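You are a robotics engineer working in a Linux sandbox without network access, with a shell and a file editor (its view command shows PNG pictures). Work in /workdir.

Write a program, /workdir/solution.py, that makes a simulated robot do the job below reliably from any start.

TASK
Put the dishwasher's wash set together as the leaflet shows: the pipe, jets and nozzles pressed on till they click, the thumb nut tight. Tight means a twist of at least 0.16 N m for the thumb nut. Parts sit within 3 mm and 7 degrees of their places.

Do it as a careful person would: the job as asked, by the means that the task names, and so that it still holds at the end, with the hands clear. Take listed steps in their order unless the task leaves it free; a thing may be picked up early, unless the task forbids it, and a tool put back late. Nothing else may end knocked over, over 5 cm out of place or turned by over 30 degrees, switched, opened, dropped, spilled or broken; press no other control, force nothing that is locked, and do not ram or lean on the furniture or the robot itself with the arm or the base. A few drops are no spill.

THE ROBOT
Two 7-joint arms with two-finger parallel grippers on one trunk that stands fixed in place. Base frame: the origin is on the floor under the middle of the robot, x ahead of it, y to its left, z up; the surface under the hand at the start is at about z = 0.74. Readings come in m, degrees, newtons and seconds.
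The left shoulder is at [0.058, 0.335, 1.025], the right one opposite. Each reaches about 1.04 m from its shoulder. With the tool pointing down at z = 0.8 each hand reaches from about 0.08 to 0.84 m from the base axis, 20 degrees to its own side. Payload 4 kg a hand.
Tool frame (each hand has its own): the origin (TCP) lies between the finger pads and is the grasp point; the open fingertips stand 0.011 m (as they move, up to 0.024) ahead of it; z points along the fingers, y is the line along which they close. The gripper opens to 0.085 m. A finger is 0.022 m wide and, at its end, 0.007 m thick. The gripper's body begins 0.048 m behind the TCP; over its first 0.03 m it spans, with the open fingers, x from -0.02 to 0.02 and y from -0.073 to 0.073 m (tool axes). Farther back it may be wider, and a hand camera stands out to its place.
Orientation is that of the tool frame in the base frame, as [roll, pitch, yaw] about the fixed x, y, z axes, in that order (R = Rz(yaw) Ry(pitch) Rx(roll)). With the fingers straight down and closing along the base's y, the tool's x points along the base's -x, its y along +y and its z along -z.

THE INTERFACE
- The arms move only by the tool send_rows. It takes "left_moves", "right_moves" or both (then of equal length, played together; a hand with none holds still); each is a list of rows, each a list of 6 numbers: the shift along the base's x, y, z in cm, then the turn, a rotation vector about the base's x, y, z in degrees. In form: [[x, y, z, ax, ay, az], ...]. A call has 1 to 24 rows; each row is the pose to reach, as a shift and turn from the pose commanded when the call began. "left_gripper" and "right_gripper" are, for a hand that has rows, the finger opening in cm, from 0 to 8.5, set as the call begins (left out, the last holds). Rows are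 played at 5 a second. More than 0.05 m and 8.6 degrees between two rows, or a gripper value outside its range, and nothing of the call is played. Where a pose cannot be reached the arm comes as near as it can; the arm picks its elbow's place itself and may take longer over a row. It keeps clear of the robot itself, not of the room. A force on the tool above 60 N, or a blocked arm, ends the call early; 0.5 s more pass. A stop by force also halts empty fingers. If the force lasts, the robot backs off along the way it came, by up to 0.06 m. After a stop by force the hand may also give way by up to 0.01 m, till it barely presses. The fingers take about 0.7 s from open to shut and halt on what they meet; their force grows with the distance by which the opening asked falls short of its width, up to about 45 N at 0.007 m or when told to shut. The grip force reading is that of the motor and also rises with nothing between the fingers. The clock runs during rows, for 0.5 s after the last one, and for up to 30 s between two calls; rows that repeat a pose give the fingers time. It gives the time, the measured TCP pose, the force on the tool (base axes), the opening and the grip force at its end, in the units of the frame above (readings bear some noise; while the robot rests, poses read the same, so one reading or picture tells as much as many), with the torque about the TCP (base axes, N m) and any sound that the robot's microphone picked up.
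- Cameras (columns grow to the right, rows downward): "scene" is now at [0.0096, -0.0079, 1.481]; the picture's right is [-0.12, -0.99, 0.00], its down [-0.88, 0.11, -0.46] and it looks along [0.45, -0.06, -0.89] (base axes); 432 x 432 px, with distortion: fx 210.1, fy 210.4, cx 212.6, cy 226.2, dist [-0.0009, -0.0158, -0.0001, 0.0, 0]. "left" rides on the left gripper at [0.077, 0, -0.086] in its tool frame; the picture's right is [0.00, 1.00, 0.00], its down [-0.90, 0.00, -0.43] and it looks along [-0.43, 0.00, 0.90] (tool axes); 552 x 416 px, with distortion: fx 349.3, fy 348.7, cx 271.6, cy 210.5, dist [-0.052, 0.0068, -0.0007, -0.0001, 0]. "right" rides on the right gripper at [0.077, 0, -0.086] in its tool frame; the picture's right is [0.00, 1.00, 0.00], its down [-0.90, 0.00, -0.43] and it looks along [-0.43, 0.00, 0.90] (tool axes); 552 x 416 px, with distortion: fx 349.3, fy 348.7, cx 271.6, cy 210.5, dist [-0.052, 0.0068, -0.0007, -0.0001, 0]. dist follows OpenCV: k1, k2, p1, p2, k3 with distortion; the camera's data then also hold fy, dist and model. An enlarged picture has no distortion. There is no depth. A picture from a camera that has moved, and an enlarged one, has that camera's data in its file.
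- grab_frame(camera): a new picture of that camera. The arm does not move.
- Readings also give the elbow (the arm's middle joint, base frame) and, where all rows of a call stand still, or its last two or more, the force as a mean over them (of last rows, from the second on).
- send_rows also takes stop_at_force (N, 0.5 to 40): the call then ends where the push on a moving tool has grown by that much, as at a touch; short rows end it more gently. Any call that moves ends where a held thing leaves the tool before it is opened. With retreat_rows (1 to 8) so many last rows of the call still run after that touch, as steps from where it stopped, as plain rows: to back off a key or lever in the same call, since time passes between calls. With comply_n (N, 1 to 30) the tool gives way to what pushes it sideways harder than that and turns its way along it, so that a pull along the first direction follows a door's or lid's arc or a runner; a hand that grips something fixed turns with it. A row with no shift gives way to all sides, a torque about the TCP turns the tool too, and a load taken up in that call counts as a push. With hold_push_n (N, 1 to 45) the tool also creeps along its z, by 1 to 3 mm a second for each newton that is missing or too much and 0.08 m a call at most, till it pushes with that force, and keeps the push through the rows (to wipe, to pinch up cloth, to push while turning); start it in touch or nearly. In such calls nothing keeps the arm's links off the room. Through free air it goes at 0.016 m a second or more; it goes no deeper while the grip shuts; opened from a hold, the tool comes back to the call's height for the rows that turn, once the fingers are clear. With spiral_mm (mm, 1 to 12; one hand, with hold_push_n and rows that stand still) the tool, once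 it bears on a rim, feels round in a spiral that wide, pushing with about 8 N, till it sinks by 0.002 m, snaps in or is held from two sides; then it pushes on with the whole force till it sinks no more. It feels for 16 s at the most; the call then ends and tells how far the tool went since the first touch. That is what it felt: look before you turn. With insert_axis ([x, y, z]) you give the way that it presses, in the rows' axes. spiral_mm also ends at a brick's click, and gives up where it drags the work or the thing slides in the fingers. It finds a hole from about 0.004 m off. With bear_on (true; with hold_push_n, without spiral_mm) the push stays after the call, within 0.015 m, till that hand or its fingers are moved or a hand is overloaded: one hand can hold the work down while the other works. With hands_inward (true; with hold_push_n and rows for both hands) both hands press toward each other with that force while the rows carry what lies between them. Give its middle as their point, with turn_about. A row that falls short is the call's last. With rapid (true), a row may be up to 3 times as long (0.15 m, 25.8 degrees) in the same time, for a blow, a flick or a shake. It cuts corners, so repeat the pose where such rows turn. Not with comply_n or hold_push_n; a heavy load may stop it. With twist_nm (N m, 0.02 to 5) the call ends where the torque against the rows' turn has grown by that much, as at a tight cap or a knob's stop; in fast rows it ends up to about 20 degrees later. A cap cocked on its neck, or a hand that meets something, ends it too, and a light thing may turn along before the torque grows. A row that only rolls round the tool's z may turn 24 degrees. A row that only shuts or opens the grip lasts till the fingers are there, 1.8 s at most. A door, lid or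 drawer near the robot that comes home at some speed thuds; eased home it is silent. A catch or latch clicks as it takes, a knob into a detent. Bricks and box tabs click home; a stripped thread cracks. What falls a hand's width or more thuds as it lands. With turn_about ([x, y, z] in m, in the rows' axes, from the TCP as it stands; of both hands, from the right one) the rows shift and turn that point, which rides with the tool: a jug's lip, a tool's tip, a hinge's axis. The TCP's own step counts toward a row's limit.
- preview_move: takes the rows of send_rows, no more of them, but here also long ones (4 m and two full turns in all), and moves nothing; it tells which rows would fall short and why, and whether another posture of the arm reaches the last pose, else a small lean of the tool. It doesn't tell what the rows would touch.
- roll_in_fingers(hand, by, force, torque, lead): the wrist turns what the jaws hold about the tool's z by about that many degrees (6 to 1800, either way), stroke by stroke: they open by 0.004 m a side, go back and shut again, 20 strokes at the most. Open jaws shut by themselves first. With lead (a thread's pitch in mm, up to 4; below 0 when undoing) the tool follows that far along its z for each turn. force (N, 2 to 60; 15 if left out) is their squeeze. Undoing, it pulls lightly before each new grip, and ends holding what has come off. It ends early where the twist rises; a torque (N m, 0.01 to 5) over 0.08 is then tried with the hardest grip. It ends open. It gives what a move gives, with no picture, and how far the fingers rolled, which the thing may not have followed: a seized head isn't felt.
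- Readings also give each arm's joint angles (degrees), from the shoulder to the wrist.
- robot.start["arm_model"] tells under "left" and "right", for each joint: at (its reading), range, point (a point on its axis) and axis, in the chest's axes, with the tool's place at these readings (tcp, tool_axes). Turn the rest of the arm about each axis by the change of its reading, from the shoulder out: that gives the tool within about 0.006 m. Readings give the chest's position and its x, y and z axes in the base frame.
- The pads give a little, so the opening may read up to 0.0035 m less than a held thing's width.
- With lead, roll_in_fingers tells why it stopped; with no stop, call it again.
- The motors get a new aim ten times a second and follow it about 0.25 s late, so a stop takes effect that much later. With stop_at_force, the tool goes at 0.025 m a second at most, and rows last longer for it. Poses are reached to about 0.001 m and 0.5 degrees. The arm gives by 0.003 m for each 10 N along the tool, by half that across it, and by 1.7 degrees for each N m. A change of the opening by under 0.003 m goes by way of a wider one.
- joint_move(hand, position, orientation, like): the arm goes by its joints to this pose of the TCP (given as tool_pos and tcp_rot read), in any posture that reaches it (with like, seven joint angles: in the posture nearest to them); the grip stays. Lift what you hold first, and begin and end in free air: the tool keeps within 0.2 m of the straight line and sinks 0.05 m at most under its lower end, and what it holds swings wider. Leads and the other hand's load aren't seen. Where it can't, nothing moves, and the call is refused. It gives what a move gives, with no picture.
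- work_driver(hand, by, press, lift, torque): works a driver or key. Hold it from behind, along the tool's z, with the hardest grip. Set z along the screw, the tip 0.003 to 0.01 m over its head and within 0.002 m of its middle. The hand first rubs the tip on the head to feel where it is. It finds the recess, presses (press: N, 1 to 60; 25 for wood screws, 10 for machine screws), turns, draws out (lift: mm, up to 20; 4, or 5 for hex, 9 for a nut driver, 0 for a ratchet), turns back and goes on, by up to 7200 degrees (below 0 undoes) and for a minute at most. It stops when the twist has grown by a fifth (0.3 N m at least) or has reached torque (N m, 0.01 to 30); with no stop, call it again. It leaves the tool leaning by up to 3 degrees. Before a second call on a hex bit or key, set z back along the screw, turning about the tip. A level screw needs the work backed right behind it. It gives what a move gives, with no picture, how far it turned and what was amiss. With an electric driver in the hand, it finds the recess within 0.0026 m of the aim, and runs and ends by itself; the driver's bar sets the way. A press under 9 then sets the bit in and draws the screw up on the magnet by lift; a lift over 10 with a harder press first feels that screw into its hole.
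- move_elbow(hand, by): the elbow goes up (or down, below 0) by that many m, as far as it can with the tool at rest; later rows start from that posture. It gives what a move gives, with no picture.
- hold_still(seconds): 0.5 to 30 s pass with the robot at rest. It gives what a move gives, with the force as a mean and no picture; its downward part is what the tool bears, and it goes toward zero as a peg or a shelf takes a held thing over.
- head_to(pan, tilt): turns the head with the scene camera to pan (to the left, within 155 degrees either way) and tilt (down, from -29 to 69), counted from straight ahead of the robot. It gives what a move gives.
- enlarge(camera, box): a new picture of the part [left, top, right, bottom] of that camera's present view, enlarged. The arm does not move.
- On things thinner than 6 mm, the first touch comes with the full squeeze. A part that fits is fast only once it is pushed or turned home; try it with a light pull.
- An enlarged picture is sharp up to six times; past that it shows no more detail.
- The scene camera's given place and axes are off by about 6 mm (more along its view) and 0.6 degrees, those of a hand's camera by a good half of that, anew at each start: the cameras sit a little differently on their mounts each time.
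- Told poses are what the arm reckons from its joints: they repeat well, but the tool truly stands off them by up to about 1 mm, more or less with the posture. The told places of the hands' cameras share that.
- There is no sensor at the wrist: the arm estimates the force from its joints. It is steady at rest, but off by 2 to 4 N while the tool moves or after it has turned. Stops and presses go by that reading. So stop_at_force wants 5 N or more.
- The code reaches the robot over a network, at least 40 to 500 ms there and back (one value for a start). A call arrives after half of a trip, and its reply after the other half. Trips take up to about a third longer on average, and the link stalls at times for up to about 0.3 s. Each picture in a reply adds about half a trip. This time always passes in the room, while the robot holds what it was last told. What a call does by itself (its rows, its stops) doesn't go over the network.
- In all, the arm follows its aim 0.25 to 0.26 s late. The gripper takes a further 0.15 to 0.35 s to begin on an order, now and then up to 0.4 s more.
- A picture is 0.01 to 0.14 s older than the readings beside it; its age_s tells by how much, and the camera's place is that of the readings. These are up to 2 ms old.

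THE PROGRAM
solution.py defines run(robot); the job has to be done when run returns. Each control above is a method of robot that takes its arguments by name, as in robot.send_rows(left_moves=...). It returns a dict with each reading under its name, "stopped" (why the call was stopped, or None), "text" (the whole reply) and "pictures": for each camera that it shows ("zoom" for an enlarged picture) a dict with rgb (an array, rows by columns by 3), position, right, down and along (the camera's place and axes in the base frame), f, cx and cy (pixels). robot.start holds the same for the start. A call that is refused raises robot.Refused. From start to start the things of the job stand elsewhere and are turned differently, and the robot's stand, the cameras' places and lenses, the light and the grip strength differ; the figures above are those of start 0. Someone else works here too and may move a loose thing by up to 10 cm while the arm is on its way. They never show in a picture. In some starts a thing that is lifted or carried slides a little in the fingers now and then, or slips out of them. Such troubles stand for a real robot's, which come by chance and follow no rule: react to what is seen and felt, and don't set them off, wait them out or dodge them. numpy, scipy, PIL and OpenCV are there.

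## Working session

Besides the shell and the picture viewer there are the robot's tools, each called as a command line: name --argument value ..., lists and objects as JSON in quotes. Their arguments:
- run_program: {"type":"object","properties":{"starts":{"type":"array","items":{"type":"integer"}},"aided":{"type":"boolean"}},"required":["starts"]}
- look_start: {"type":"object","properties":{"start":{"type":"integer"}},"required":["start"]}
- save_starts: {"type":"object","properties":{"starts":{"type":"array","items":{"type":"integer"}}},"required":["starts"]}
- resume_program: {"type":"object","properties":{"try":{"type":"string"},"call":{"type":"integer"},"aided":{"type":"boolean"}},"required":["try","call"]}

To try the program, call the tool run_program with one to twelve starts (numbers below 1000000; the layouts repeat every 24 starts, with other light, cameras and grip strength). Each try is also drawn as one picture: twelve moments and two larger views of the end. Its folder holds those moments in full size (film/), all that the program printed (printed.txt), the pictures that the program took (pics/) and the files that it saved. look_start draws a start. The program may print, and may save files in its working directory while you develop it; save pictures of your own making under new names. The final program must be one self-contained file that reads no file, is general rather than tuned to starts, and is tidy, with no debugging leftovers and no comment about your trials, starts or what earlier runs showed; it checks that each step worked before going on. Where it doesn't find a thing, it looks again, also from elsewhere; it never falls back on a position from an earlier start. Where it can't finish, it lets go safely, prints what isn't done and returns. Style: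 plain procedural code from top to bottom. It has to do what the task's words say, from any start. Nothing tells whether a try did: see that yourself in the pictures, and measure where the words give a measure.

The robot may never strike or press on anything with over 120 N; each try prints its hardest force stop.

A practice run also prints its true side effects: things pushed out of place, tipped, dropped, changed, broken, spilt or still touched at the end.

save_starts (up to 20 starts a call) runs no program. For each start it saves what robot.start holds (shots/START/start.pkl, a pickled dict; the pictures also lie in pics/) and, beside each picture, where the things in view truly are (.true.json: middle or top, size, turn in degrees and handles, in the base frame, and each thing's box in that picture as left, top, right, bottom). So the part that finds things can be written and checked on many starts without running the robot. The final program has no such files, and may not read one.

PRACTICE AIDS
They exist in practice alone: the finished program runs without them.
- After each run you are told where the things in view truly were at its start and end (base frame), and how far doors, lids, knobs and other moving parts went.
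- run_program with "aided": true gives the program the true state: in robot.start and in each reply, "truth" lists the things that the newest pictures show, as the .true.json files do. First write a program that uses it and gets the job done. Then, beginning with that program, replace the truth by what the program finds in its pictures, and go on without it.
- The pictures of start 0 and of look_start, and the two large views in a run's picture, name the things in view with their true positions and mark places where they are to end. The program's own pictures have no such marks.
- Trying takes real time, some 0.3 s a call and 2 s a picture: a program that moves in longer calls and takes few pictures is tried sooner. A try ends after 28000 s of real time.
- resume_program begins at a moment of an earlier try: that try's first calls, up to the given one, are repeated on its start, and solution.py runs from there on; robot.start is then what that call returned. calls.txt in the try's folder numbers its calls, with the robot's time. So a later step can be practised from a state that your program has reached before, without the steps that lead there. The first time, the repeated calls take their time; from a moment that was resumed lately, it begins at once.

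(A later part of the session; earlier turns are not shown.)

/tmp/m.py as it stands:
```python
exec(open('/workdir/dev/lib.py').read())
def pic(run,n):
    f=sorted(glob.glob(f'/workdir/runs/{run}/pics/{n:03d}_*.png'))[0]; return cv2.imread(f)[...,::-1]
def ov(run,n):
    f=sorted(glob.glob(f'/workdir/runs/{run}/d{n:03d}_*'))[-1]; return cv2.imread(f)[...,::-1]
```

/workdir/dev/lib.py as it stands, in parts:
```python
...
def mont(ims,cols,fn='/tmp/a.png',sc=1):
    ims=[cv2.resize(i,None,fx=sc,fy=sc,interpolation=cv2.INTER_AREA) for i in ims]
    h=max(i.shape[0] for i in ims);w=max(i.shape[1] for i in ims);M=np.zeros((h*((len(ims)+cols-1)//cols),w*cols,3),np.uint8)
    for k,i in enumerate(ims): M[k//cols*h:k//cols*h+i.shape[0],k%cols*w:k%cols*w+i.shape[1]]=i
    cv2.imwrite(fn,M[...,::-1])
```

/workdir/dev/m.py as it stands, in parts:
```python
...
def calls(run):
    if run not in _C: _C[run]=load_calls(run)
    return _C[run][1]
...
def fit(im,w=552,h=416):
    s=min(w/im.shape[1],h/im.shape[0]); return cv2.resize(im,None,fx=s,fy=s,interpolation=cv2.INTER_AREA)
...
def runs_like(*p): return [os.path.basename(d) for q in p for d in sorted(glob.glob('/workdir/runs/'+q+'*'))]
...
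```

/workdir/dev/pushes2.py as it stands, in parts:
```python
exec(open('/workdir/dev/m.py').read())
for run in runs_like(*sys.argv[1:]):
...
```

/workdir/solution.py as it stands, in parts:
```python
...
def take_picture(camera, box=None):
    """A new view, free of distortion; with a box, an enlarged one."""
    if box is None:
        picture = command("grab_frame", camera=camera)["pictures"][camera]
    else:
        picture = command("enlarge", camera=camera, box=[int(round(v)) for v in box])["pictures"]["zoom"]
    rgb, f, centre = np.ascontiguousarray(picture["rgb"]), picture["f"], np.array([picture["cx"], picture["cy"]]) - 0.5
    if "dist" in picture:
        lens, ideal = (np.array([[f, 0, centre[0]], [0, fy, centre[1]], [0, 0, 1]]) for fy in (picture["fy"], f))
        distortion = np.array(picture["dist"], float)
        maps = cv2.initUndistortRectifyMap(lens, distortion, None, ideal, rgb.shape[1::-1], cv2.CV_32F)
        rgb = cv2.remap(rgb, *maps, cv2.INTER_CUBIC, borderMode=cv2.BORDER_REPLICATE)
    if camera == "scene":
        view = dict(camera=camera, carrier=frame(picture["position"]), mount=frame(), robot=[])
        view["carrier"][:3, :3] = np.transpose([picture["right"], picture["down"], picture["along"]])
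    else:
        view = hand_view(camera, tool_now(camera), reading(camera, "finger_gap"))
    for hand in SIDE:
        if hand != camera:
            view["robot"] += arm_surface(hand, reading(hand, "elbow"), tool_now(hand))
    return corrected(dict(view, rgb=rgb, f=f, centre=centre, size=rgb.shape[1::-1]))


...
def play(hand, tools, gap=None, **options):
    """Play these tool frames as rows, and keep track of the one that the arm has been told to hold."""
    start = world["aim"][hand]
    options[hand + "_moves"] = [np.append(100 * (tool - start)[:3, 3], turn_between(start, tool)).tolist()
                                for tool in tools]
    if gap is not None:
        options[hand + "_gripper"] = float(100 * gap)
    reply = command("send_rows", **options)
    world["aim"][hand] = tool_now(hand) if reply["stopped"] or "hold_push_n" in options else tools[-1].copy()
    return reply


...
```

View /tmp/a.png

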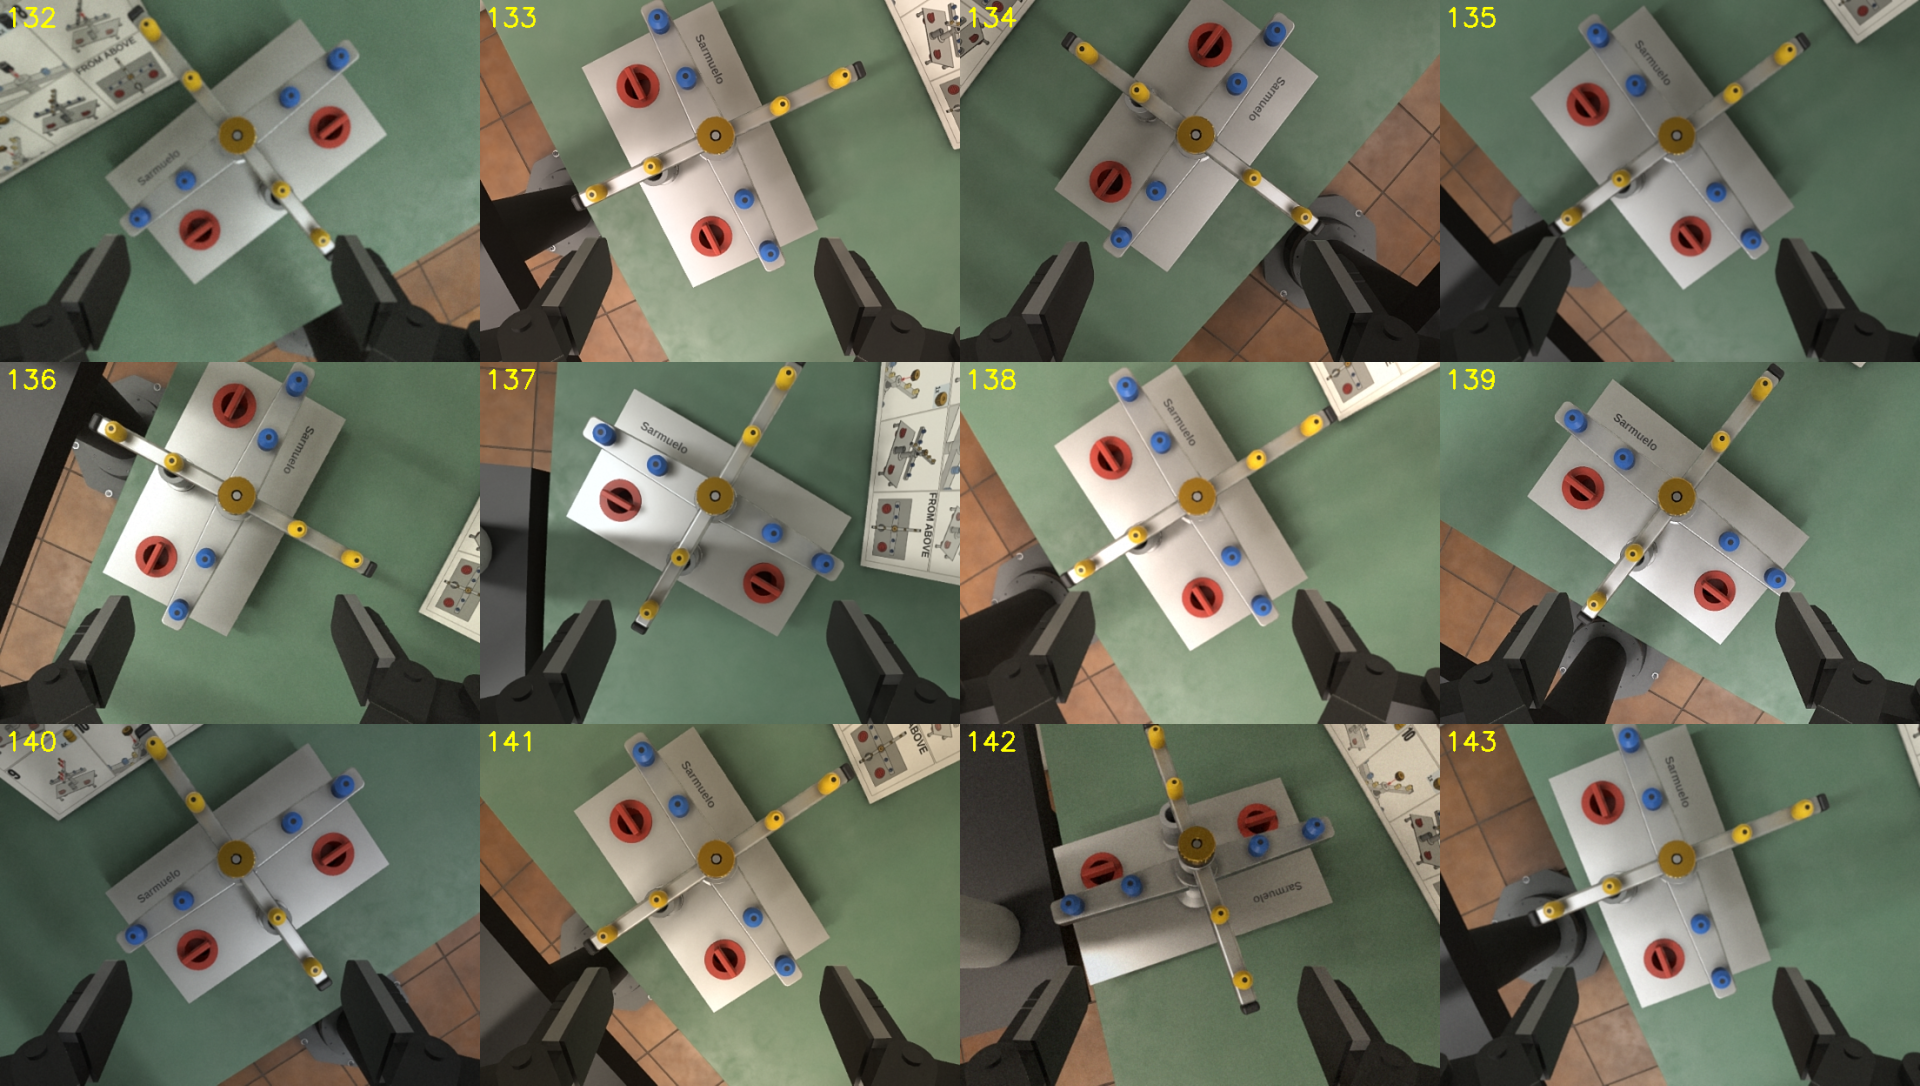

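```bash
cd /workdir && cmp solution.py runs/052_start143/solution.py && echo same && grep -n "#" solution.py | cut -c1-150; grep -niE "trial|earlier|practice|start [0-9]|truth" solution.py; cat > /tmp/t.py <<'E'
exec(open('/workdir/dev/m.py').read())
def table(run):
    c=[l.split() for l in open(f'runs/{run}/calls.txt')]
    fs=sorted([f for f in glob.glob(f'runs/{run}/pics/*.png') if not os.path.basename(f).startswith('000')],key=lambda f:int(os.path.basename(f).split('_')[0]))
    ns=[int(l[0]) for l in c if l[3] in('grab_frame','enlarge')]
    assert len(ns)==len(fs),(len(ns),len(fs))
    return list(zip(ns,fs))
ims=[]
for run,n in [('133',101),('138',117),('138',142),('139',168),('143',190),('143',244),('135',None)]:
    T=table('052_start'+run)
    if n is None:
        k=[i for i,(m,f) in enumerate(T) if 'scene' in f][-1];sel=T[k-6:k+1]
        sel+=[t for t in T[k+1:] if 'zoom' not in t[1]][:1]
    else:
        k=[i for i,(m,f) in enumerate(T) if m>n][0];sel=T[k-2:k+6]
    for m,f in sel:
        im=fit(cv2.imread(f)[...,::-1].copy(),230,175).copy();cv2.putText(im,f'{run}:{m}',(3,16),0,.55,(255,255,0),2);ims.append(im)
mont(ims,8)
for run in runs_like('052'):
    s=''.join({'grab_frame':'G','enlarge':'E','send_rows':'.'}.get(l.split()[3],'H') for l in open(f'runs/{run}/calls.txt'))
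    print(run[-3:],'seat approaches',len(re.findall(r'\.EE',s)))
for run in runs_like('049_start120','049_start121','049_start127'):
    s=''.join({'grab_frame':'G','enlarge':'E','send_rows':'.'}.get(l.split()[3],'H') for l in open(f'runs/{run}/calls.txt'))
    print(run[-3:],s[195:265])
E
python /tmp/t.py
```

```text
same
40:# body: (radius, height) profiles of the turned pieces; top, underside: circles that show there;
41:# bar: half length, half width at the hub and at the end, height; studs: distances from the hub;
42:# grip: width, and height of the fingertips; entry: how far the part travels into its seat;
43:# seat: how high its underside then is above the plate; rests: how it may lean when it has fallen;
44:# rolls: how far a spray arm may then be turned about its length.
76:# What the program knows at the moment; run() fills it.
80:# ---------------------------------------------------------------- frames and shapes
310:# ---------------------------------------------------------------- readings and pictures
433:# ---------------------------------------------------------------- fitting edges
434:# An outline is an array of tiny segments, each a pair of points on an edge.
611:# ---------------------------------------------------------------- finding things by colour
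819:# ---------------------------------------------------------------- finding a part that has strayed
881:        # On its side, either arm is about as slim as the rinse arm.
971:# ---------------------------------------------------------------- reach, clearance and moves
1225:# ---------------------------------------------------------------- surveying and measuring
1340:# ---------------------------------------------------------------- planning grips
1341:# A grip is (cost, width, tool frame in the part's frame).
1618:        choices.append((at_rest(kind, place, 0), 0))  # Small parts can be picked out from any side.
1716:# ---------------------------------------------------------------- measuring parts closely
1868:# ---------------------------------------------------------------- searching for a missing part
1950:# ---------------------------------------------------------------- handling parts
2103:    give = 0.9 if kind == "nozzle" else 0  # The rinse arm tips under the push, which moves its stud outward.
2243:# ---------------------------------------------------------------- the job
132 seat approaches 8
133 seat approaches 10
134 seat approaches 9
135 seat approaches 8
136 seat approaches 10
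137 seat approaches 8
138 seat approaches 9
139 seat approaches 8
140 seat approaches 9
141 seat approaches 9
142 seat approaches 9
143 seat approaches 9
120 ...EE....E.GE....EE....E.GE....EE....E.GE....EE...EE...EE....E.GE....E
121 ...E.GE....EE....E.GE....EE...EE....E.GE....EE....E.GE....EG...E......
127 .E.GE....EE....E.GE....EE....E.GE....EE....E.GE....EG...E......E.....E
```

View /tmp/a.png

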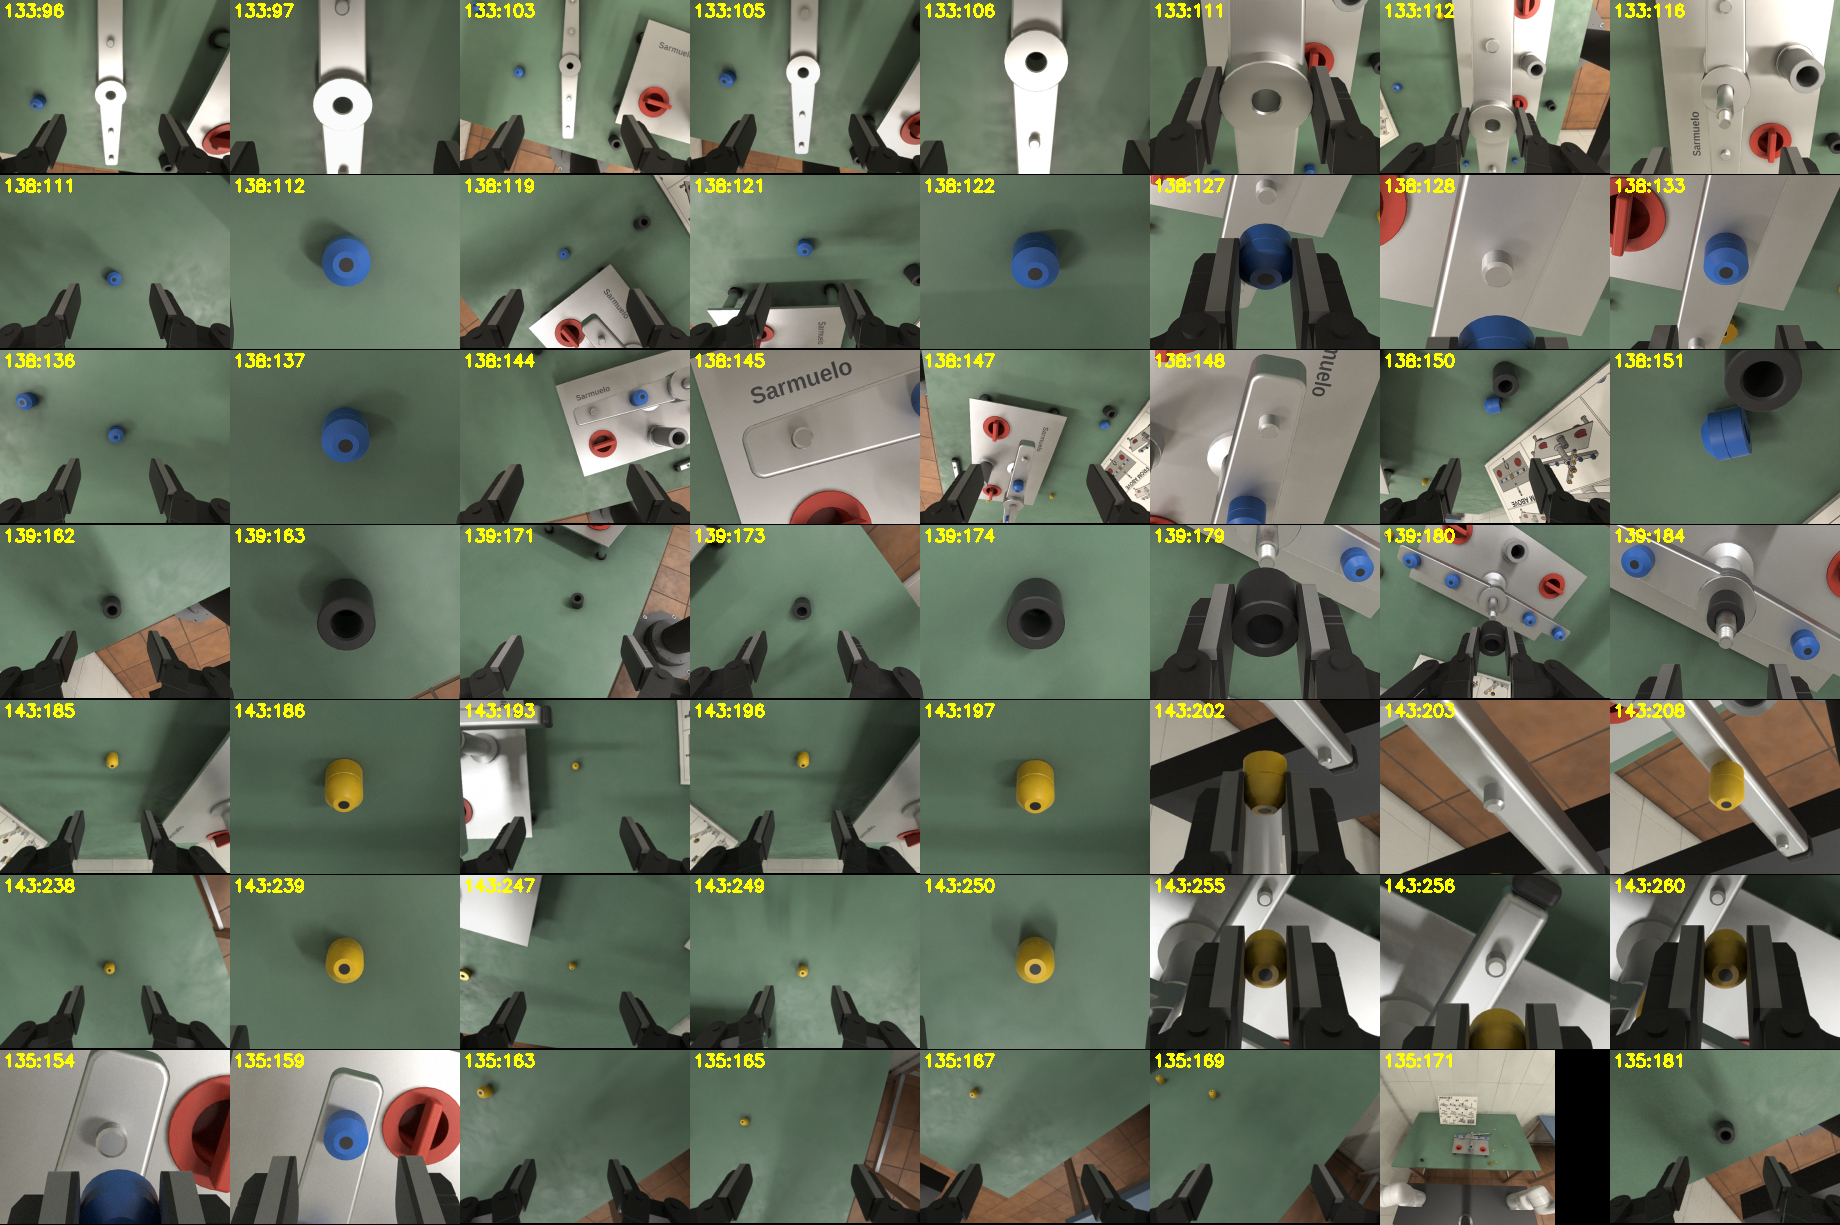

